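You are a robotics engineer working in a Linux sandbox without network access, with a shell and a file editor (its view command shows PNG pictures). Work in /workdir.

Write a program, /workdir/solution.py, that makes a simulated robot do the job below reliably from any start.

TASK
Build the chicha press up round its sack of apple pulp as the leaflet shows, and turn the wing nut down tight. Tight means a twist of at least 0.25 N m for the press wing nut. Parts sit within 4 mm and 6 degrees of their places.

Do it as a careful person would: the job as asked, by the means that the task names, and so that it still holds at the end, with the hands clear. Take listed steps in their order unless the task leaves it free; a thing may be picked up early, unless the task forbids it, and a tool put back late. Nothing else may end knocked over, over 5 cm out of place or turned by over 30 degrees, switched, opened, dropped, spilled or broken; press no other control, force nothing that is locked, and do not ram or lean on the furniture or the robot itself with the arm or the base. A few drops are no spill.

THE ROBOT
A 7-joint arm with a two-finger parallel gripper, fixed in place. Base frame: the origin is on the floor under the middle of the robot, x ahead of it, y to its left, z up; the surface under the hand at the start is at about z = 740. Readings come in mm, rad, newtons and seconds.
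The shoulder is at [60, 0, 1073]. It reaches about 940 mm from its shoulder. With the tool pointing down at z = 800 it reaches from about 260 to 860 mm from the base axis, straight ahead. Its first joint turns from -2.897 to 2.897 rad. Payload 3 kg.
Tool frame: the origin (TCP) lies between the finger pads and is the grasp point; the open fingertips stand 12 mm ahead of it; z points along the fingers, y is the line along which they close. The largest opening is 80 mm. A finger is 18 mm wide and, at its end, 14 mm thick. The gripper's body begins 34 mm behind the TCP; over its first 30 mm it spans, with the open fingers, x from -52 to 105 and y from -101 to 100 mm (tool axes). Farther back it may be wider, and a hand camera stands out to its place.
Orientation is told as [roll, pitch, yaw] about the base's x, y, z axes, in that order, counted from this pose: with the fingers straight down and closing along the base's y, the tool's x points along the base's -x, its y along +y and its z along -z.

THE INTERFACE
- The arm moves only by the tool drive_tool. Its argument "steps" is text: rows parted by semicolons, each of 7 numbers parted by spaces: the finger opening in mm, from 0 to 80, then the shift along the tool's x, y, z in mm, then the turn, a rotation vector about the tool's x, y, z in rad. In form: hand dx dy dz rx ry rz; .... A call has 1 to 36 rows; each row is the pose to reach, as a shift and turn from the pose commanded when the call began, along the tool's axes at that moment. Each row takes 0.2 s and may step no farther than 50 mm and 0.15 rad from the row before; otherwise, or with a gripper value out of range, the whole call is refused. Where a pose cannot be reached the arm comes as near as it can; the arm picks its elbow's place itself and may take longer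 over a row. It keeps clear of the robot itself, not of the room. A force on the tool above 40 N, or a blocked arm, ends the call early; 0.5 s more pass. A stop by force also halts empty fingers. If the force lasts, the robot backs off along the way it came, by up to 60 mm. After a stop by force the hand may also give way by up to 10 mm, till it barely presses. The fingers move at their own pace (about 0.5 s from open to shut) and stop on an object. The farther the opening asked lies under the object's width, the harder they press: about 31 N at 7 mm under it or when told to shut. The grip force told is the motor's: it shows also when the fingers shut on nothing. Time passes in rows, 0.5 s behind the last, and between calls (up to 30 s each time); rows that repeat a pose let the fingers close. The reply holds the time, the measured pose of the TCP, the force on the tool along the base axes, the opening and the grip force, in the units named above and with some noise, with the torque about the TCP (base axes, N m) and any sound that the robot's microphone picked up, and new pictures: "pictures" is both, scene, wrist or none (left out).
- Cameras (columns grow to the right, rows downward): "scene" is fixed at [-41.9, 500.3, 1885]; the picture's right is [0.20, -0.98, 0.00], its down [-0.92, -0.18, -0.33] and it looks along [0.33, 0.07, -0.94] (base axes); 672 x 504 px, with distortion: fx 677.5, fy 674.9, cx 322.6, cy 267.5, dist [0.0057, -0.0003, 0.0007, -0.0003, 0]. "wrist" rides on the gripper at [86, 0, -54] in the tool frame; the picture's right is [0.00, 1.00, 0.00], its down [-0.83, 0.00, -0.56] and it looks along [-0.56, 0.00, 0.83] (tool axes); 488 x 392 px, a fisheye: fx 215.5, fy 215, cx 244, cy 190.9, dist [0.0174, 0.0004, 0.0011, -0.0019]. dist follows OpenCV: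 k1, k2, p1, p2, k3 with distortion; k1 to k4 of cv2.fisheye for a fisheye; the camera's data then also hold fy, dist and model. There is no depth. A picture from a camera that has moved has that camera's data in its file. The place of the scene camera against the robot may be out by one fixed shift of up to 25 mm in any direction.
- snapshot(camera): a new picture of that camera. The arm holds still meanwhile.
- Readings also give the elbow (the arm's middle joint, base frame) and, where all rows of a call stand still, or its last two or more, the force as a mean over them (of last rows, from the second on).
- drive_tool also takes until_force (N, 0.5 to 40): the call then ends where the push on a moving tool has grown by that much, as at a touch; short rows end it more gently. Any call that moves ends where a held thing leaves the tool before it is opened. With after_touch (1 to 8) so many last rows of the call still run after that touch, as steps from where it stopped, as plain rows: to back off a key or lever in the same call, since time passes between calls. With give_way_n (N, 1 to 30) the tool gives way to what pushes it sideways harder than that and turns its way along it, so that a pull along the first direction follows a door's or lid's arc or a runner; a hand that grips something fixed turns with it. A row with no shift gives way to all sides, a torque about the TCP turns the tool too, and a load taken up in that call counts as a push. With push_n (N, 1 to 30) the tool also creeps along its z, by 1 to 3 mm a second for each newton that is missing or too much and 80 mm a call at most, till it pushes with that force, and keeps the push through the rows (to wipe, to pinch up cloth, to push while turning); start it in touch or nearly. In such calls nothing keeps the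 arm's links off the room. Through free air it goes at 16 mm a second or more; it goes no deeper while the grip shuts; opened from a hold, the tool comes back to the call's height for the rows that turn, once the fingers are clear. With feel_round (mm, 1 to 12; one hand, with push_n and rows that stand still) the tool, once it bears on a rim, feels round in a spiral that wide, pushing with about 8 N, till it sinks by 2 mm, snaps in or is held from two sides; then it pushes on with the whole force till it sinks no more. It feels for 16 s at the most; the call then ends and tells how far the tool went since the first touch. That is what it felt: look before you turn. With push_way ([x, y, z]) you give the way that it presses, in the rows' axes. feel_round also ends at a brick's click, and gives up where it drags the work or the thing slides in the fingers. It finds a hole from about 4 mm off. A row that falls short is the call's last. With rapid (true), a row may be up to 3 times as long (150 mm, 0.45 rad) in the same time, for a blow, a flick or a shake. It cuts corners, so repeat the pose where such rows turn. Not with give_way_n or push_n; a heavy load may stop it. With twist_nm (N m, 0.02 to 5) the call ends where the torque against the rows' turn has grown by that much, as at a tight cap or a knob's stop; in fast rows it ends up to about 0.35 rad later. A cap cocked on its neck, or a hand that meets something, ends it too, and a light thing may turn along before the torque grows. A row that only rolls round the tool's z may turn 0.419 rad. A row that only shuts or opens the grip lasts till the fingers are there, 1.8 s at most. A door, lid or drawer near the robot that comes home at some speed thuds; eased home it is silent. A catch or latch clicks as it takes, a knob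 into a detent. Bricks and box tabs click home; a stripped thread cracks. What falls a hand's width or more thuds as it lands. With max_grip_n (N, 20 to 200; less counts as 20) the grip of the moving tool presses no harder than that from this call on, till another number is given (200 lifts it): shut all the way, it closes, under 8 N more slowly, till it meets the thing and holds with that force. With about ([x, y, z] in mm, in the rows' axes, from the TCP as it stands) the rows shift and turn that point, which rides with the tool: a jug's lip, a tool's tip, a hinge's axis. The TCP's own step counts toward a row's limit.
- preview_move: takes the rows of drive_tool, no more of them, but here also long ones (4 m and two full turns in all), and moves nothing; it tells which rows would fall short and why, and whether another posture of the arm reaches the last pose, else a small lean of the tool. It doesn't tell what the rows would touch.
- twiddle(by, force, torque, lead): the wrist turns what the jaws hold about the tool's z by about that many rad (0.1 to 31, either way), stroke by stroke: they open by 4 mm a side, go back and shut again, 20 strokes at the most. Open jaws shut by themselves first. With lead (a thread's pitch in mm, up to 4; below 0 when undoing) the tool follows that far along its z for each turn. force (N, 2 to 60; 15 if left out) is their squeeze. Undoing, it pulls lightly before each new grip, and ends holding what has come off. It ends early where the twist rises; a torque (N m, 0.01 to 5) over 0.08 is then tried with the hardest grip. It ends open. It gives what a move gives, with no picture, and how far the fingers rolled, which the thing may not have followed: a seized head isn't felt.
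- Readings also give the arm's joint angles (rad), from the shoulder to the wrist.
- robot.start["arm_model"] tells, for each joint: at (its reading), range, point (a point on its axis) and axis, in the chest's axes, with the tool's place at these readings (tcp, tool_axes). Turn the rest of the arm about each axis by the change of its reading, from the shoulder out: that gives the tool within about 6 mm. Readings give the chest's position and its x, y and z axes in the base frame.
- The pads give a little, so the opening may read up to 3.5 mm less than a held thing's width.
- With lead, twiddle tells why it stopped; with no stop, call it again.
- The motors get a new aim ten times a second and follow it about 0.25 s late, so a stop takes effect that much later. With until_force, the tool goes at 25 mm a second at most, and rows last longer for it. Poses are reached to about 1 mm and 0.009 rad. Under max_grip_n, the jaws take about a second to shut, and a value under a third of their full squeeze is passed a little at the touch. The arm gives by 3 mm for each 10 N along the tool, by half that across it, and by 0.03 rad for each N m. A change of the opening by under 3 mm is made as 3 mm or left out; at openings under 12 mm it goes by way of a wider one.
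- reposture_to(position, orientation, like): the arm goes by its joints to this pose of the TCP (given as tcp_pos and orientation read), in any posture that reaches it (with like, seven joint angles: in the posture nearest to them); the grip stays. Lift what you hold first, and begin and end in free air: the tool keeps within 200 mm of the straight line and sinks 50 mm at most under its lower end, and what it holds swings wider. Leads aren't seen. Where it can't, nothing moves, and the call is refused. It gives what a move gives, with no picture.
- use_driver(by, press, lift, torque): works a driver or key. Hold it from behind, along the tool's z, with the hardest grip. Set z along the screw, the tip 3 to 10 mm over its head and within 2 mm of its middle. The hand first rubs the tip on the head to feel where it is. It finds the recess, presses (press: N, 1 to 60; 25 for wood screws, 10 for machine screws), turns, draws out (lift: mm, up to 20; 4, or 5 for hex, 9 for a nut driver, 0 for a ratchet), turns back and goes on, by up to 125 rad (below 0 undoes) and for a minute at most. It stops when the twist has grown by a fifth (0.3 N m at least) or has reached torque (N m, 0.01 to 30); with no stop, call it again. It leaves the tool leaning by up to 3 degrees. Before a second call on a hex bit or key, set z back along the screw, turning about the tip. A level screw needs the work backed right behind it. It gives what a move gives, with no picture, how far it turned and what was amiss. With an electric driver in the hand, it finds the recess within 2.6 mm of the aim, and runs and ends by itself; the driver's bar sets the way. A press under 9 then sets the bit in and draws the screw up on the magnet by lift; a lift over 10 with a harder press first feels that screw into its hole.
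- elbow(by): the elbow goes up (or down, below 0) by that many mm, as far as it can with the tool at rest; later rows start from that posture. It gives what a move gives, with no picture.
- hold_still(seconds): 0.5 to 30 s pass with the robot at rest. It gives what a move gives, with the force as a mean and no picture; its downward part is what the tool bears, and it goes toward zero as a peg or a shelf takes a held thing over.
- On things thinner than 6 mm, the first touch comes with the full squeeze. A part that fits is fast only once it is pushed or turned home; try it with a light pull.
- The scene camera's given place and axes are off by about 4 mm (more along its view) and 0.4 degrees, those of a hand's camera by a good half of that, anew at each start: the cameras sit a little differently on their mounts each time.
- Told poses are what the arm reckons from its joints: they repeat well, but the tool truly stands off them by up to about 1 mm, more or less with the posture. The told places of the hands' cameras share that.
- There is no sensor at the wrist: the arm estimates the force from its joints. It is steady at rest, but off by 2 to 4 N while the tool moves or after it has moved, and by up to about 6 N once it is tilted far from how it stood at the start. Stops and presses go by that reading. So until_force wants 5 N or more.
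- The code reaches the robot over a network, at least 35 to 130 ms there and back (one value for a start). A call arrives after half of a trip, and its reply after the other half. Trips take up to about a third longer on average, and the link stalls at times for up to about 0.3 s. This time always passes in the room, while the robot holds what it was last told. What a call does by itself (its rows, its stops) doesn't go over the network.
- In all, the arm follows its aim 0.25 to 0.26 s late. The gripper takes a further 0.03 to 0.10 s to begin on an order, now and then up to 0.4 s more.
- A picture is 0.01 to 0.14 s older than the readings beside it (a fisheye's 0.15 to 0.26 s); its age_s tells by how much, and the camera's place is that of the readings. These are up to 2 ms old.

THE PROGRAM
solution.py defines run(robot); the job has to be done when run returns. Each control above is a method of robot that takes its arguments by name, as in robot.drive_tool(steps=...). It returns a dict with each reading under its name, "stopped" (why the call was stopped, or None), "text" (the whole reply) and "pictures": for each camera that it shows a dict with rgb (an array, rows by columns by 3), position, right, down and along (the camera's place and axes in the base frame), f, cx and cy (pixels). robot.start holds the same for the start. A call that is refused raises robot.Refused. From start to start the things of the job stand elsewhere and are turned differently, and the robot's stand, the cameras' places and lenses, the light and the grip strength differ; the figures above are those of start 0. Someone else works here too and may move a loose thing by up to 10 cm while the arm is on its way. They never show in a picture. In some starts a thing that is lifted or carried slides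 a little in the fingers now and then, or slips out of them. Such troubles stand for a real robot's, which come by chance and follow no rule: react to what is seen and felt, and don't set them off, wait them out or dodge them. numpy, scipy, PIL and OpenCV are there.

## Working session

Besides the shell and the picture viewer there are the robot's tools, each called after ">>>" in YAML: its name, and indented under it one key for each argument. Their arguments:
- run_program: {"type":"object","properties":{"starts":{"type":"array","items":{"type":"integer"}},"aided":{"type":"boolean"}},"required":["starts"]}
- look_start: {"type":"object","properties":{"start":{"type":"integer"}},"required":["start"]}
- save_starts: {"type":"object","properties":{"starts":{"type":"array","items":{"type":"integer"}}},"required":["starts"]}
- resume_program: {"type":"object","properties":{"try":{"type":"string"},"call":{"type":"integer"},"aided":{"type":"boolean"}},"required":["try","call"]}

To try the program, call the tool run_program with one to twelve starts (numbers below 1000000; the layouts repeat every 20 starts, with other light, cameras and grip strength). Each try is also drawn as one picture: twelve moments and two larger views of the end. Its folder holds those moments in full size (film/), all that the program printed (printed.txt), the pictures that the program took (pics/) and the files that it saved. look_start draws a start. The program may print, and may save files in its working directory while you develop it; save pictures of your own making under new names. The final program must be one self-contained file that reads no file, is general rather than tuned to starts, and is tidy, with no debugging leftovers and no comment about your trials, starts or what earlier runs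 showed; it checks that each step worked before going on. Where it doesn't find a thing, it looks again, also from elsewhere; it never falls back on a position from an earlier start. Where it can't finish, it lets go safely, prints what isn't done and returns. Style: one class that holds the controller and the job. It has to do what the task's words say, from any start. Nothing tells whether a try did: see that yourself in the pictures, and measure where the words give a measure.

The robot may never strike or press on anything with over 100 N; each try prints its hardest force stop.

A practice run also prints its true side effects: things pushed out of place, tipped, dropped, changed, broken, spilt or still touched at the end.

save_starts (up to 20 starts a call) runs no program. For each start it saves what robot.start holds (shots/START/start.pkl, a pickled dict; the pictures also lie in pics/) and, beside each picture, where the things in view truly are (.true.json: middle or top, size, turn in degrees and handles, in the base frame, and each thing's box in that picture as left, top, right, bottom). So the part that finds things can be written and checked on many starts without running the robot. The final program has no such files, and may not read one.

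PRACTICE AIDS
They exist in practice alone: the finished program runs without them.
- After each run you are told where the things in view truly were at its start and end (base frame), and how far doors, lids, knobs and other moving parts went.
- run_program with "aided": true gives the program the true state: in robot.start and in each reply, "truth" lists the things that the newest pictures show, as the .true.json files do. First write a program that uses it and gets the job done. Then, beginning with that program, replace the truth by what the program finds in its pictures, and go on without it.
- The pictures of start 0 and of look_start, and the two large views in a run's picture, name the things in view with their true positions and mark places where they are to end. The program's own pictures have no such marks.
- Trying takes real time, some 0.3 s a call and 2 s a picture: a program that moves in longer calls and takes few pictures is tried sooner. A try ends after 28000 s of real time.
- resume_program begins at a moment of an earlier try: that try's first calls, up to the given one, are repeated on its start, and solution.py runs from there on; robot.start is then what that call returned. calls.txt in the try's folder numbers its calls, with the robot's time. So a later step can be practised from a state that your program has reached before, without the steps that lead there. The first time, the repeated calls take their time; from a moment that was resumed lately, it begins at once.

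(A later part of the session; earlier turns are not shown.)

```bash
cd /workdir && cat src/20_vision.py src/30_search.py
```

```text
    # ------------------------------------------------------------------ pictures

    def make_view(self, picture, tool=None):
        """A picture made ready for fitting: colour classes and the directions of its edges."""
        rgb = np.asarray(picture['rgb'], np.uint8)
        view = Record(told=camera_pose(picture), rgb=rgb, tool=tool,
                      focal=np.array([picture['f'], picture.get('fy', picture['f'])]), opening=self.opening,
                      centre=np.array([picture['cx'], picture['cy']]), dist=np.array(picture.get('dist', [0] * 5)),
                      fisheye=picture.get('model') == 'fisheye')
        soft = np.log(cv2.GaussianBlur(rgb.astype(np.float32), (0, 0), 0.7) + 12)
        dx, dy = (cv2.Sobel(soft, cv2.CV_32F, *d, scale=0.125) for d in ((1, 0), (0, 1)))
        tensor = cv2.GaussianBlur(np.dstack([(dx * dx - dy * dy).sum(2), 2 * (dx * dy).sum(2),
                                             (dx * dx + dy * dy).sum(2)]), (0, 0), 0.8)
        view.depth = np.broadcast_to(np.uint16(FAR), rgb.shape[:2])
        view.flow = (127 * tensor[..., :2] / (tensor[..., 2:] + 0.035 ** 2)).astype(np.int8)
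        self.update_view(view)
        return view

    def aim(self, views):
        """Corrects the told poses of the hand camera by its calibration."""
        for view in views:
            view.axes, view.position = view.told[0].T, view.told[1]
            if view.tool is not None:
                view.position = view.position + self.mount[:3] @ view.axes
                view.axes = turn(self.mount[3:]).T @ view.axes

    def update_view(self, view):
        """Applies the camera's calibration and white balance, and masks the hand."""
        self.aim([view])
        tint = self.tints(view) - self.white
        chroma = tint.sum(2)
        hue = tint[..., 1] / np.maximum(chroma, 1e-3)
        view.colours = (np.select([hue > 0.5, hue > 0.2], [WOOD, BROWN], RED) * (chroma > 0.27)).astype(np.uint8)
        view.blind = np.zeros(chroma.shape, np.uint8)
        if view.tool is not None:
            rows, columns = np.indices(chroma.shape)
            view.blind[np.hypot(columns - view.centre[0], rows - view.centre[1]) > 236] = 1
            for s in hand_solids(view.opening)[:6]:
                points = corners([solid(s.low - 0.5, s.high + 0.5)])
                pixels = self.project(view, points @ view.tool[0].T + view.tool[1])
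                cv2.fillConvexPoly(view.blind, cv2.convexHull(np.rint(pixels).astype(np.int32)), 1)
            body = np.c_[np.full(15, 19.0), np.linspace(-101, 101, 15), np.full(15, -32.0)]
            rim = np.vstack([self.project(view, body @ view.tool[0].T + view.tool[1]), [[600, 500], [-100, 500]]])
            cv2.fillPoly(view.blind, [np.rint(rim).astype(np.int32)], 1)
        view.blind[:2] = view.blind[-2:] = view.blind[:, :2] = view.blind[:, -2:] = 1

    @staticmethod
    def tints(view):
        """Log ratios of red to green and of green to blue."""
        return -np.diff(np.log(cv2.GaussianBlur(view.rgb.astype(np.float32), (0, 0), 0.8) + 4), axis=2)

    @staticmethod
    def project(view, points):
        q = (points - view.position) @ view.axes.T
        k = view.dist
        if view.fisheye:
            r = np.hypot(q[..., 0], q[..., 1]) + 1e-9
            angle = np.arctan2(r, q[..., 2])
            square = np.minimum(angle * angle, 2.5)
            scale = angle * (1 + square * (k[0] + square * (k[1] + square * (k[2] + square * k[3])))) / r
        else:
            scale = 1 / np.maximum(q[..., 2], 1.0)
            scale = scale * (1 + k[0] * (q[..., 0] ** 2 + q[..., 1] ** 2) * scale ** 2)
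        return q[..., :2] * scale[..., None] * view.focal + view.centre

    @staticmethod
    def pixel_index(view, pixels):
        height, width = view.blind.shape
        return (np.clip(pixels[..., 1] + 0.5, 0, height - 1).astype(int),
                np.clip(pixels[..., 0] + 0.5, 0, width - 1).astype(int))

    @staticmethod
    def depths(view, rays, things):
        """How far rays from the camera go till they meet one of these things."""
        depths = np.full(rays.shape[:-1], np.inf)
        for thing in things:
            axes, origin = thing.pose
            offset = origin - view.position
            near = offset @ offset - (rays @ offset) ** 2 < thing.shape.size ** 2
            if near.any():
                local = rays[near] @ axes
                depths[near] = np.min([depths[near]] + [ray_to(s, -offset @ axes, local) for s in thing.shape.bulk], 0)
        return depths

    def hidden(self, view, points, things):
        rays = points - view.position
        return self.depths(view, unit(rays), things) < np.linalg.norm(rays, axis=-1) - 1.5

    @staticmethod
    def rays(view, pixels):
        """The directions in which the hand camera sees these pixels."""
        flat = (pixels - view.centre) / view.focal
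        angle = np.linalg.norm(flat, axis=-1, keepdims=True)
        angle = angle / (1 + view.dist[0] * angle ** 2)
        return np.concatenate([unit(flat) * np.sin(angle), np.cos(angle)], -1) @ view.axes

    def shade(self, views):
        """Gives each view a depth picture of the things that are known."""
        for view in views:
            height, width = view.blind.shape
            rays = self.rays(view, np.dstack(np.meshgrid(np.arange(0.5, width, 2), np.arange(0.5, height, 2))))
            depth = cv2.erode(np.minimum(self.depths(view, rays, self.things), FAR).astype(np.uint16), np.ones((2, 2)))
            view.depth = cv2.resize(depth, (width, height), interpolation=cv2.INTER_NEAREST)

    def nearest_views(self, views, point, count):
        """The views that show a point best."""
        shown = [v for v in views if not v.blind[self.pixel_index(v, self.project(v, point))]]
        return sorted(shown, key=lambda v: np.linalg.norm(v.position - point))[:count]

    def colour_share(self, views, points, colour, fresh=False):
        """For each point, the share of the views in which it has this colour; fresh leaves known things out."""
        votes, weights = np.zeros(points.shape[:-1]), np.zeros(points.shape[:-1])
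        for view in views:
            index = self.pixel_index(view, self.project(view, points))
            distance, depth = np.linalg.norm(points - view.position, axis=-1), view.depth[index]
            right = view.colours[index] == colour
            weight = (view.blind[index] == 0) * (distance < depth + 4) * np.clip(2.5 - distance / 260, 0.02, 1)
            if fresh:
                weight *= np.where(right & (depth < FAR), 0.1, 1)
            votes += weight * right
            weights += weight
        return votes / np.maximum(weights, 0.7 if len(views) > 1 else 0.01)

    # ------------------------------------------------------------------ fitting shapes

    def edge_samples(self, view, edges, axes, origins):
        """Where edges show for one pose or many: points, pixels, unit normals and weights."""
        eye = np.einsum('...ij,...i->...j', axes, view.position - origins)
        first, second = (eye @ n.T > (n * edges[:, :3]).sum(1) for n in (edges[:, 6:9], edges[:, 9:12]))
        weights = np.where(first ^ second, 1.0, 0.5 * (first & (edges[:, 12] == 0)))
        back = np.swapaxes(axes, -1, -2)
        points = edges[:, :3] @ back + origins[..., None, :]
        pixels = self.project(view, points)
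        along = self.project(view, points + edges[:, 3:6] @ back) - pixels
        length = np.hypot(along[..., 0], along[..., 1]) + 1e-9
        scale = view.focal[0] / np.linalg.norm(origins - view.position, axis=-1)[..., None]
        weights = weights * np.minimum(length / scale, 1) * (view.blind[self.pixel_index(view, pixels)] == 0)
        return points, pixels, along[..., ::-1] * [-1, 1] / length[..., None], weights

    def edge_match(self, view, pixels, normals):
        """1 where the picture has an edge across the normal, -1 where it has one along it."""
        flow = view.flow[self.pixel_index(view, pixels)]
        u, v = normals[..., 0], normals[..., 1]
        return (flow[..., 0] * (u * u - v * v) + flow[..., 1] * (2 * u * v)) / 127

    def rate_poses(self, kind, axes, origins, views, samples):
        """How well each of many poses matches the edges in the views."""
        edges = self.shapes[kind].edges
        edges = edges[edges[:, 12] == 0][:samples].astype(np.float32)
        reach = 480 + self.shapes[kind].size
        totals, weights = np.zeros(len(origins)), np.full(len(origins), 0.4 * len(edges))
        for view in views:
            nearness = np.clip((reach - np.linalg.norm(origins - view.position, axis=1)) / 120, 0, 1)
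            near = np.flatnonzero(nearness * (view.blind[self.pixel_index(view, self.project(view, origins))] == 0))
            for batch in np.array_split(near, 1 + len(near) * len(edges) // 30000):
                points, pixels, normals, shown = self.edge_samples(view, edges, axes[batch], origins[batch])
                distances = np.linalg.norm(points - view.position, axis=-1)
                shown *= distances < view.depth[self.pixel_index(view, pixels)] + 8
                totals[batch] += nearness[batch] * (shown * self.edge_match(view, pixels, normals)).sum(1)
                weights[batch] += nearness[batch] * shown.sum(1)
        return totals / weights

    def visible_edges(self, view, thing):
        points, pixels, normals, weights = self.edge_samples(view, thing.shape.edges, *thing.pose)
        seen = weights > 0.15
        seen[seen] = ~self.hidden(view, points[seen], [thing] + [t for t in self.things if t is not thing])
        return points[seen], pixels[seen], normals[seen], weights[seen]

    def match(self, thing, views):
        """How well a thing's edges and colour show where it is thought to be, and how much of it is in view."""
        total = weight = coloured = faces = 0.0
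        skin = thing.shape.skin[:150]
        points, outward = skin[:, :3] @ thing.pose[0].T + thing.pose[1], skin[:, 3:] @ thing.pose[0].T
        for view in views:
            _, pixels, normals, weights = self.visible_edges(view, thing)
            total += weights @ self.edge_match(view, pixels, normals)
            weight += weights.sum()
            index = self.pixel_index(view, self.project(view, points))
            facing = np.maximum((unit(view.position - points) * outward).sum(1), 0) * (view.blind[index] == 0)
            facing *= ~self.hidden(view, points, [thing] + [t for t in self.things if t is not thing])
            coloured += facing @ (view.colours[index] == thing.shape.colour)
            faces += facing.sum()
        return Record(edges=total / (weight + 2), colour=coloured / (faces + 1e-6), amount=weight)

    @staticmethod
    def find_edges(view, pixels, normals, reach):
        """The offset, in pixels along each normal, of the likeliest edge, and that edge's strength."""
        steps = np.arange(-reach - 1.5, reach + 1.6, 0.5)
        spots = pixels[:, None] + steps[:, None] * normals[:, None]
        image, side = view.rgb.astype(np.float32), (normals[:, ::-1] * [-1, 1])[:, None]
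        profile = sum(cv2.remap(image, (spots + k * side).astype(np.float32), None, cv2.INTER_CUBIC,
                                borderMode=cv2.BORDER_REPLICATE) for k in (-1.2, 0, 1.2)) / 3
        slope = np.linalg.norm(profile[:, 2:] - profile[:, :-2], axis=2)
        before, here, after = slope[:, :-2], slope[:, 1:-1], slope[:, 2:]
        contrast = here / (profile[:, 2:-2].mean(2) + 25) * (here >= before) * (here > after)
        merit = np.sqrt(np.minimum(contrast, 0.5)) * np.exp(-(steps[2:-2] / reach) ** 2)
        best = np.arange(len(pixels)), merit.argmax(1)
        fine = 0.25 * (before - after)[best] / np.minimum((before - 2 * here + after)[best], -1e-6)
        return steps[2:-2][best[1]] + np.clip(fine, -0.3, 0.3), contrast[best]

    def finger_edges(self, view):
        edges = np.array([edge for a, b in FINGER_EDGES for edge in line(a, b, X, X, 2)])
        ends = np.array([edges[:, :3], edges[:, :3] + edges[:, 3:6]]) + view.opening / 2 * Y
        points, ahead = np.hstack([ends, ends * (1, -1, 1)]) @ view.tool[0].T + view.tool[1]
        pixels = self.project(view, points)
        return points, pixels, unit(self.project(view, ahead) - pixels)[:, ::-1] * [-1, 1], np.full(len(points), 0.5)

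    def edge_equations(self, view, samples, reach, pivot):
        """Linear equations for a thing's shift and turn, and for those of the camera on its mount."""
        points, pixels, normals, weights = samples
        if not len(points):
            return np.zeros((0, 12)), np.zeros(0), np.zeros(0)
        offsets, contrast = self.find_edges(view, pixels, normals, reach)
        moves = [(self.project(view, points + 0.1 * axis) - pixels) / 0.1 for axis in (X, Y, Z)]
        slope = np.stack([(move * normals).sum(1) for move in moves], 1)
        rows = np.hstack([slope, np.cross(points - pivot, slope),
                          -slope @ view.axes.T, -np.cross(points - view.position, slope) @ view.axes.T])
        return rows, offsets, weights * np.clip(contrast / 0.08 - 0.4, 0, 1)

    def fit(self, thing, views, slack=FLAT, reaches=(4, 3, 2, 1.5, 1.5), frame=None):
        """Moves a thing onto its edges in the views; slack is how far it may be off, along and about a frame."""
        axes, pivot = frame or (np.eye(3), self.middle(thing))
        basis, moved = np.kron(np.eye(2), axes) * slack, np.zeros(6)
        for reach in reaches:
            equations = [self.edge_equations(view, self.visible_edges(view, thing), reach, pivot) for view in views]
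            rows, offsets, weights = map(np.concatenate, zip(*equations))
            step = solve(rows[:, :6] @ basis, offsets, weights, reach, np.full(6, 0.5), moved)
            moved += step
            shift, spin = np.split(basis @ step, 2)
            thing.pose = turn(spin) @ thing.pose[0], turn(spin) @ (thing.pose[1] - pivot) + pivot + shift

    def hunt(self, thing, views, slack, frame=None):
        """Fits a thing that may be far off, starting from many poses about its own, and gives its rating."""
        axes, pivot = frame or (np.eye(3), self.middle(thing))
        first, tries = thing.pose, []
        for k in range(30):
            shift, spin = np.split(np.kron(np.eye(2), axes) @ (self.random.normal(size=6) * slack * np.sqrt(k / 10)), 2)
            thing.pose = compose((turn(spin), pivot + shift), shifted(first, -pivot))
            self.fit(thing, views, slack, (12, 8, 5, 3, 2, 1.5) if k else (5, 3, 2, 1.5), frame)
            tries.append((self.rating(thing, views) + 0.05 * (k == 0), -k, thing.pose))
        thing.pose = max(tries)[2]
        return self.rating(thing, views)

    def fit_mount(self, views):
        """Fits the hand camera's place on its mount to the fingers and the press; tells how well both then match."""
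        press, prior = self.press, np.r_[0.01, 0.01, 10, (0.5 / MOUNT) ** 2]
        for reach in (8, 6, 5, 4, 3, 3, 2, 2, 1.5):
< truncated lines 248-289 >
...(x, y, 0.0) for x in ticks for y in ticks if x * x + y * y <= radius * radius])
        return offsets + np.array([centre[0], centre[1], 0.0])

    # ------------------------------------------------------------------ finding things

    def spot_press(self, views, cells):
        """The likeliest of these places for the red pan with its sack, and how well it fits."""
        cells = cells[self.colour_share(views, cells + SACK_TOP * Z, WOOD) > 0.3]
        if not len(cells):
            return 0.0, None
        ring = turn(np.outer(np.arange(16) * np.pi / 8, Z)) @ X
        pan, sack, beyond = (self.colour_share(views, cells[:, None] + radius * ring + height * Z, colour).mean(1)
                             for radius, height, colour in ((92, 62, RED), (36, SACK_TOP, WOOD), (118, 68, RED)))
        scores = (pan - beyond) * sack
        return scores.max(), cells[scores > scores.max() - 0.03].mean(0)

    def find_press(self, views, guess):
        score, origin = self.spot_press(views, self.grid(guess, 200, 6) + TABLE * Z)
        if score < 0.25:
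            return None
        views = self.nearest_views(views, origin + SACK_TOP * Z, 8)
        press = self.thing('press', (np.eye(3), origin))
        spins = turn(np.outer(np.radians(np.arange(0, 360, 1.5)), Z))
        feet = np.array([turn(a * Z) @ (r, y, h) for a, h in zip(np.radians([60, 180, 300, 0]), (6, 6, 6, 48))
                         for r in (112, 120) for y in (-8, 8)])
        for reaches in ((6, 4, 3), (3, 2, 1.5)):
            self.fit(press, views, FLAT * [1, 1, 0, 0, 0, 0], reaches)
            scores = self.rate_poses('press', spins, np.tile(press.pose[1], (len(spins), 1)), views, 600)
            scores += 0.3 * self.colour_share(views, feet @ spins.transpose(0, 2, 1) + press.pose[1], RED).mean(1)
            press.pose = spins[scores.argmax()], press.pose[1]
        self.fit(press, views, FLAT, (2, 1.5))
        return press if self.match(press, views).edges > 0.3 else None

    def loose_colour(self, views, colour, centre, radius, heights, step=5):
        """Points above the table that show a colour which no known thing accounts for."""
        cells = self.grid(centre, radius, step) + TABLE * Z
        found = []
        for height in heights:
            points = cells + height * Z
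            points = points[self.colour_share(views, points, colour, fresh=True) > 0.65]
            if colour == BROWN:
                points = points[self.colour_share(views, points + (110 - height) * Z, BROWN) < 0.6]
            found.append(points)
        return np.vstack(found)

    def colour_rating(self, kind, axes, origins, views):
        skin = self.shapes[kind].skin[:12]
        points = (skin[:, :3] - 2.5 * skin[:, 3:]) @ axes.transpose(0, 2, 1) + origins[:, None]
        return self.colour_share(views, points, self.shapes[kind].colour).mean(1)

    def resting_poses(self, kind, rest, views, centre, radius):
        """Many poses in which a thing might rest on the table in this way."""
        form = self.shapes[kind]
        heights = form.cloud @ rest[2]
        spins = turn(np.outer(np.arange(0, form.period if rest[2, 2] > 0.5 else 2 * np.pi, 9 / form.span), Z)) @ rest
        if form.colour is None:
            spins = turn(np.outer(np.radians(np.arange(-15, 16, 2.5)), Z)) @ self.press.pose[0]
            cells = self.grid(centre, radius, 9) + TABLE * Z
            cells = cells[(cells - self.press.pose[1]) @ self.press.pose[0][:, 0] < -100]
        elif form.colour == NEUTRAL:
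            cells = self.grid(centre, radius, 4 + form.span // 60) + TABLE * Z
        else:
            cells = self.loose_colour(views, form.colour, centre, radius, [form.middle @ rest[2] - heights.min()])
        origins = (cells[:, None] - spins @ form.middle).reshape(-1, 3)
        origins[:, 2] = TABLE - heights.min()
        return np.tile(spins, (len(cells), 1, 1)), origins

    def edge_votes(self, view, colour):
        """A picture that is 1 on edges beside this colour, 0 on the edges of known things, and -1 elsewhere."""
        soft = cv2.GaussianBlur((np.log(view.rgb + 12.0) * 80 - 195).astype(np.uint8), (0, 0), 0.7)
        edges = cv2.dilate(cv2.Canny(soft, 22, 44, L2gradient=True), cv2.getStructuringElement(cv2.MORPH_CROSS, (3, 3)))
        beside = cv2.dilate((view.colours == colour).astype(np.uint8), np.ones((5, 5)))
        known = view.blind.copy()
        for thing in self.things:
            points, pixels, normals, _ = self.visible_edges(view, thing)
            distances = np.linalg.norm(points - view.position, axis=1, keepdims=True)
            half = normals[:, ::-1] * [-1, 1] * 5 * view.focal[0] / distances
            for start, end in zip(*np.rint([pixels - half, pixels + half]).astype(int).tolist()):
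                cv2.line(known, start, end, 1, 3)
        return np.where(known, 0, np.where(edges * beside, 1, -1)).astype(np.int8)

    def loose_edges(self, views, colour, centre, radius):
        """Points and tangents of the edges in space that most views agree on, and no known thing accounts for."""
        cells = self.grid(centre, radius, 2.5)
        over_press = cells[self.from_press(cells) < 140]
        points = np.vstack([(cells if height < 90 else over_press) + (TABLE + height) * Z
                            for height in np.arange(3, SPINDLE_TOP + 20, 2.5)]).astype(np.float32)
        votes, planes = np.zeros((len(views), len(points)), np.int8), []
        for view, vote in zip(views, votes):
            picture = self.edge_votes(view, colour)
            for batch in np.array_split(np.arange(len(points)), 20):
                index = self.pixel_index(view, self.project(view, points[batch]))
                in_front = np.linalg.norm(points[batch] - view.position, axis=1) < view.depth[index] + 2
                vote[batch] = picture[index] * in_front
        kept = ((votes > 0).sum(0) >= 3) & (votes.sum(0) >= 2)
        points, votes = points[kept], votes[:, kept]
        for view, vote in zip(views, votes):
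            pixels = self.project(view, points)
            flow = view.flow[self.pixel_index(view, pixels)].astype(float)
            angle = np.arctan2(flow[:, 1], flow[:, 0]) / 2
            ahead = self.rays(view, pixels + np.c_[-np.sin(angle), np.cos(angle)])
            planes.append(unit(np.cross(ahead, self.rays(view, pixels))) * (vote[:, None] > 0))
        spreads, axes = np.linalg.eigh(np.einsum('vni,vnj->nij', planes, planes))
        kept = (spreads[:, 0] < 0.008 * ((votes > 0).sum(0) - 2)) & (spreads[:, 1] > 0.06)
        return np.repeat(np.hstack([points, axes[:, :, 0]])[kept], votes.sum(0)[kept] - 1, 0)

    def strewn_poses(self, kind, views, centre, radius):
        """Many poses of any turn that have one of a thing's edges on a loose edge in space."""
        form = self.shapes[kind]
        anchors = self.loose_edges(views, form.colour, centre, radius)
        count = 40000 if len(anchors) else 0
        anchors = self.random.choice(anchors, count)
        edges = self.random.choice(form.edges[form.edges[:, 12] == 0], count)
        along = anchors[:, 3:] * self.random.choice((-1, 1), (count, 1))
        across = unit(np.cross(along, self.random.normal(size=(count, 3))))
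        own = np.stack([edges[:, 3:6], edges[:, 6:9], np.cross(edges[:, 3:6], edges[:, 6:9])], 1)
        axes = np.stack([along, across, np.cross(along, across)], 2) @ own
        origins = anchors[:, :3] - np.einsum('nij,nj->ni', axes, edges[:, :3])
        above = (axes[:, 2] @ form.skin[:60, :3].T).min(1) + origins[:, 2] > TABLE - 4
        return axes[above], origins[above]

    def improve(self, kind, axes, origins, views, slack, count):
        """Breeds the best of many poses; gives the best distinct ones."""
        form = self.shapes[kind]
        coloured = form.colour not in (None, NEUTRAL)

        def rate(samples):
            scores = self.rate_poses(kind, axes, origins, views, samples)
            return scores + 0.5 * self.colour_rating(kind, axes, origins, views) if coloured else scores

        def distinct(scores, number):
            marks = np.hstack([origins + axes @ form.middle, abs(axes[:, :, form.long_axis]) * 0.6 * form.span])
            chosen, scores = [], scores.copy()
            while len(chosen) < number and np.isfinite(scores.max()):
                chosen.append(scores.argmax())
                scores[np.linalg.norm(marks - marks[chosen[-1]], axis=1) < 12] = -np.inf
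            return chosen

        first = self.colour_rating(kind, axes, origins, views) if coloured and not slack.all() else rate(14)
        best = np.argsort(-first)[:2500]
        axes, origins = axes[best], origins[best]
        scores = rate(36)
        mask = (slack > 0) * np.repeat([1, 1.5 / form.span], 3)
        rounds = ((4, 50), (3, 35), (2.5, 25), (2, 20), (1.5, 15)) if slack.all() else ((2.5, 25), (1.5, 17))
        for spread, number in rounds:
            best = distinct(scores, number + 2 * count)
            noise = self.random.normal(size=(len(best), 24, 6)) * mask
            if slack.all():
                lengthwise = self.random.normal(size=(len(best), 8, 2, 1)) * [[4], [0.15]]
                lengthwise = lengthwise * axes[best][:, None, None, :, form.long_axis]
                noise[:, -8:] = 0.2 * noise[:, -8:] + lengthwise.reshape(-1, 8, 6)
            noise[:, 0] = 0
            axes = turn(spread * noise[..., 3:].reshape(-1, 3)) @ np.repeat(axes[best], 24, 0)
            origins = (origins[best][:, None] + spread * noise[..., :3]).reshape(-1, 3)
            scores = rate(60)
        return [(axes[k], origins[k]) for k in distinct(scores, 2 * count + 3)]

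    def overlaps(self, thing):
        """Whether a thing would lie inside another or in the table."""
        points = thing.shape.skin[:200, :3] @ thing.pose[0].T + thing.pose[1]
        inside = points[:, 2] < TABLE - 4
        for other in self.things:
            reach = other.shape.size + thing.shape.size
            if other is not thing and np.linalg.norm(other.pose[1] - thing.pose[1]) < reach:
                local, least = (points - other.pose[1]) @ other.pose[0], 1 if other.kind == thing.kind else -2
                inside |= np.min([gap_to(s, local) for s in other.shape.solids], 0) < least
        return inside.mean() > 0.12

    def shows_through(self, thing, views):
        """How plainly the edges of known things show where this one, if it were real, would hide them."""
        total = weight = 0.0
        for view, other in itertools.product(views, self.things):
            points, pixels, normals, weights = self.visible_edges(view, other)
            total += (weights * self.hidden(view, points, [thing])) @ self.edge_match(view, pixels, normals)
            weight += weights @ self.hidden(view, points, [thing])
        return total / (weight + 8)

    def rating(self, thing, views):
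        """How sure it is that a thing is where it is thought to be: above 0.4 where it is."""
        match = self.match(thing, views)
        return match.edges * (min(1, match.colour / 0.7) if thing.shape.colour is not None else 1)

    def finds(self, kind, views, centre, radius, rest):
        """Things of a kind that seem to rest in this way, or to lie anyhow where rest is None."""
        slack = FREE if rest is None else FLAT
        axes, origins = (self.strewn_poses(kind, views, centre, radius) if rest is None else
                         self.resting_poses(kind, rest, views, centre, radius))
        for pose in self.improve(kind, axes, origins, views, slack, self.missing(kind)) if len(axes) else ():
            thing = self.thing(kind, pose)
            near = self.nearest_views(views, self.middle(thing), 6)
            if near and not self.overlaps(thing):
                self.fit(thing, near, slack, (3, 2, 1.5))
                if self.rating(thing, near) > 0.25:
                    self.refit(thing, near)
                    thing.score = self.rating(thing, near)
                    yield thing

    def search(self, kind, views, centre, radius, rests, guesses=(), sure=0.4):
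        """Adds the missing things of a kind that show in one of these rests, or as guessed; the surest come first."""
        if not self.missing(kind):
            return
        self.shade(views)
        finds = [thing for rest in rests for thing in self.finds(kind, views, centre, radius, rest)]
        for thing in sorted(finds + [t for t in guesses if t.kind == kind], key=lambda thing: -thing.score):
            near = self.nearest_views(views, self.middle(thing), 6)
            if self.missing(kind) and thing.score * self.exposure(thing, near) > sure and self.is_real(thing, near):
                self.things.append(thing)
                if not self.lies_flat(thing):
                    thing.score = self.hunt(thing, near, FREE)

    def exposure(self, thing, views):
        """1 where enough of a thing's edges are in view to trust its rating, down to 0 where none are."""
        return min(1, self.match(thing, views).amount / (0.9 * len(thing.shape.edges)))

    def is_real(self, thing, views):
        """Whether a thing has room, rests on something, and hides what lies behind it."""
        height = self.points_on(thing)[:, 2].min() - TABLE
        gap = min(height, self.clearance(thing.shape, thing.pose, self.cloud([thing])))
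        return gap < 7 and not self.overlaps(thing) and self.shows_through(thing, views) < thing.score - 0.12

    def refit(self, thing, views):
        """Fits a thing with all its freedoms; one that rests flat on the table is kept flat."""
        if thing.kind in ('leaflet', 'rack'):
            return self.fit(thing, views, FLAT, (3, 2, 1.5))
        starts, tries = [thing.pose], []
        if thing.kind == 'stave':
            starts.append(shifted(thing.pose, 11 * Z))
        if thing.shape.mirror:
            starts.append(compose(thing.pose, (turn(np.pi * Y), 2 * thing.shape.mirror * Z)))
        for pose in starts:
            thing.pose = pose
            self.fit(thing, views, FREE, (3, 2, 1.5))
            self.lay_down(thing, views)
            doubt = 0.04 * self.overturned(thing) + 0.2 * self.overlaps(thing)
            tries.append((self.rating(thing, views) - doubt, -len(tries), thing.pose))
        thing.pose = max(tries)[2]

    def lay_down(self, thing, views):
        """Sets a thing flat on the table where it nearly is so."""
        axes, origin = thing.pose
        up = np.round(axes[2]) * (abs(axes[2]) > np.cos(0.08))
        bottom = (thing.shape.cloud @ up).min()
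        if up.any() and abs(self.middle(thing)[2] - thing.shape.middle @ up + bottom - TABLE) < 4.5:
            thing.pose = turn(np.cross(axes @ up, Z)) @ axes, np.r_[origin[:2], TABLE - bottom]
            self.fit(thing, views, FLAT, (2, 1.5))

    @staticmethod
    def middle(thing):
        return thing.pose[0] @ thing.shape.middle + thing.pose[1]

    def missing(self, kind):
        return max(0, STOCK[kind] - sum(t.kind == kind for t in self.things))
```

```bash
cd /workdir && sed -n 268,322p src/00_head.py; echo -------; sed -n 245,291p src/20_vision.py
```

```text
    """Grasps across two parallel faces, as tool poses in the part's frame, with the cost of a small hold."""
    across, found = np.cross(closing, up), []
    pad = np.array(list(itertools.product(np.linspace(-8, 8, 17), (0,), np.linspace(-5, 11, 17))))
    for lean, (sideways, high), back, flip in itertools.product(np.radians(leans), anchors, backs, flips):
        along = -np.cos(lean) * up - np.sin(lean) * across
        axes = np.array([np.cross(flip * closing, along), flip * closing, along]).T
        point = sideways * across + high * up - back * along
        touched = pad @ axes.T + point
        area = ((abs(touched @ across) <= half[0]) & (abs(touched @ up) <= half[1])).sum()
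        if area >= 48:
            found.append(Record(pose=(axes, point + centre), width=width, cost=cost + max(0, (150 - area) / 45) ** 2))
    return found


def both_ways(*degrees):
    return (0, *degrees, *(-d for d in degrees))


def grasps():
    """For each kind of part, its grasps and the turns that leave it looking the same.

    Awkward grasps serve only to free a part or to turn it over. A stave should not be held end on to the camera.
    """
    box = np.array([np.eye(3), *turn(np.pi * np.eye(3))])
    round_ = turn(np.outer(np.arange(24) * np.pi / 12, Z))
    wide, slight, steep = both_ways(15, 30, 45, 60, 75, 90), both_ways(10, 20, 30, 45), both_ways(20, 35, 48, 60)
    centred, awkward = [(0, 0)], functools.partial(pinches, flips=(1, -1), cost=AWKWARD)
    along_stave = [(0, 51.5), (0, 38), (0, 20)]
    stave = (pinches(0, X, Z, 32, (5.5, 57.5), (*wide, 8, -8, 22, -22), along_stave, (0, 7, 9.5, 12, 14.5, 16))
             + pinches(0, Y, Z, 11, (16, 57.5), wide, along_stave, (0, 8, 16), cost=2))
    block = (pinches(0, X, Z, 22, (42, 22.5), wide, [(y, 14) for y in both_ways(15, 30, 36)], (0, 5, 11))
             + pinches(0, Z, X, 45, (42, 11), wide, [(y, 0) for y in both_ways(20, 34)], (5, 12)))
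    plate = (pinches(29 * Y + 27 * Z, X, Z, 18, (7, 4), (*slight, 4, -4), centred, (8.3, 8.9, 10, 11.2, 12.2), (1, -1))
             + pinches(29.2 * Y + 18 * Z, Y, Z, 14, (40, 5), slight, [(x, 0) for x in both_ways(25)], (8, 11), (1, -1))
             + awkward(46 * Y + 6 * Z, Z, Y, 12, (20, 9), steep, centred, (5, 11)))
    for side in (1, -1):
        plate += awkward((32 * side, 11, 6), Z, -Y, 12, (22, 10.5), wide, [(-9 * side, 0), (14 * side, 0)], (4, 12))
        for up in (Z, -Z):
            plate += awkward((18 * side, 27.7, 6), Y, up, 54, (9, 6), steep, centred, (2, 9))
    hoop = (pinches(68.5 * X + 9.5 * Z, X, Z, 18, (9, 9.5), both_ways(15, 30, 40, 45, 50, 55), centred, (4, 6, 8, 10),
                    flips=(1, -1))
            + awkward(75 * X + 8 * Z, X, -Z, 5, (9, 8), steep, centred, (6, 10))
            + awkward(70 * X + 9.5 * Z, Z, X, 19, (12, 7.5), steep, centred, (0, 7)))
    washer = (pinches(0, X, Z, 56, (9, 6), both_ways(10, 20), centred, (8.2, 9.5, 11))
              + pinches(0, X, Z, 56, (9, 6), both_ways(30, 45, 55)[1:], [(0, 2), (0, 3.5), (0, 5)], (9,), cost=2)
              + pinches(0, X, Z, 56, (9, 6), (70, 90), centred, (4, 10), cost=AWKWARD)
              + pinches(19 * X, Z, X, 12, (12, 9), (0,), centred, (0, 8), cost=AWKWARD))
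    nut = pinches(14 * Z, Y, Z, 36, (9, 14), (0,), centred, (2, 7))
    for skew, up in itertools.product(turn(np.outer(np.radians(both_ways(20, 35)), Z)), (Z, -Z)):
        nut += pinches(14 * Z, skew @ Y, up, 36, (9, 14), slight, centred, (6, 14), cost=AWKWARD)
    for roll in turn(np.outer(np.arange(12) * np.pi / 6, X)):
        nut += awkward(36 * X + 17 * Z, roll @ Y, roll @ Z, 13, (11, 6), steep, centred, (5,))
    for grasp in stave:
        grasp.cost += 5 * (abs(grasp.pose[0][2] @ SIGHT) > 0.98)
    return dict(stave=(stave, box), block=(block, box), plate=(plate, box[:1]), hoop=(hoop, round_),
-------
        """Fits the hand camera's place on its mount to the fingers and the press; tells how well both then match."""
        press, prior = self.press, np.r_[0.01, 0.01, 10, (0.5 / MOUNT) ** 2]
        for reach in (8, 6, 5, 4, 3, 3, 2, 2, 1.5):
            self.aim(views)
            equations = []
            for view in views:
                rows, offsets, weights = self.edge_equations(view, self.finger_edges(view), reach, press.pose[1])
                equations += [(rows * (np.arange(12) > 5), offsets, weights),
                              self.edge_equations(view, self.visible_edges(view, press), reach, press.pose[1])]
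            rows, offsets, weights = map(np.concatenate, zip(*equations))
            step = solve(np.delete(rows, [2, 3, 4], 1), offsets, weights, reach, prior, np.r_[0, 0, 0, self.mount])
            press.pose = turn(step[2] * Z) @ press.pose[0], press.pose[1] + (*step[:2], 0)
            self.mount = self.mount + step[3:]
        self.aim(views)
        fingers = np.mean([self.edge_match(view, *self.finger_edges(view)[1:3]) for view in views])
        return fingers + self.match(press, views).edges

    def calibrate(self, views):
        """Keeps the best of many fits of the mount."""
        near = [view for view in views if np.linalg.norm(view.position - self.press.pose[1]) < 450]
        first, tries = self.press.pose, []
        for k in range(12):
            self.mount, self.press.pose = self.random.normal(size=6) * MOUNT * min(k / 4, 1), first
            tries.append((self.fit_mount(near), k, self.mount, self.press.pose))
        self.mount, self.press.pose = max(tries)[2:]
        for view in views:
            self.update_view(view)

    def thing(self, kind, pose):
        return Record(kind=kind, shape=self.shapes[kind], pose=pose, place=None, doubtful=True, score=1.0)

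    def balance_white(self, views, centre):
        """Takes the table's colour as neutral."""
        points = self.grid(centre, 250, 10) + TABLE * Z
        tints = np.vstack([self.tints(v)[self.pixel_index(v, self.project(v, points))][
            v.blind[self.pixel_index(v, self.project(v, points))] == 0] for v in views])
        self.white = np.median(tints[tints.sum(1) < np.percentile(tints.sum(1), 20) + 0.12], 0)
        for view in views:
            self.update_view(view)

    @staticmethod
    def grid(centre, radius, step):
        """Points at height zero that cover a disc."""
        ticks = np.arange(-(radius // step), radius // step + 1) * step
        offsets = np.array([(x, y, 0.0) for x in ticks for y in ticks if x * x + y * y <= radius * radius])
        return offsets + np.array([centre[0], centre[1], 0.0])
```

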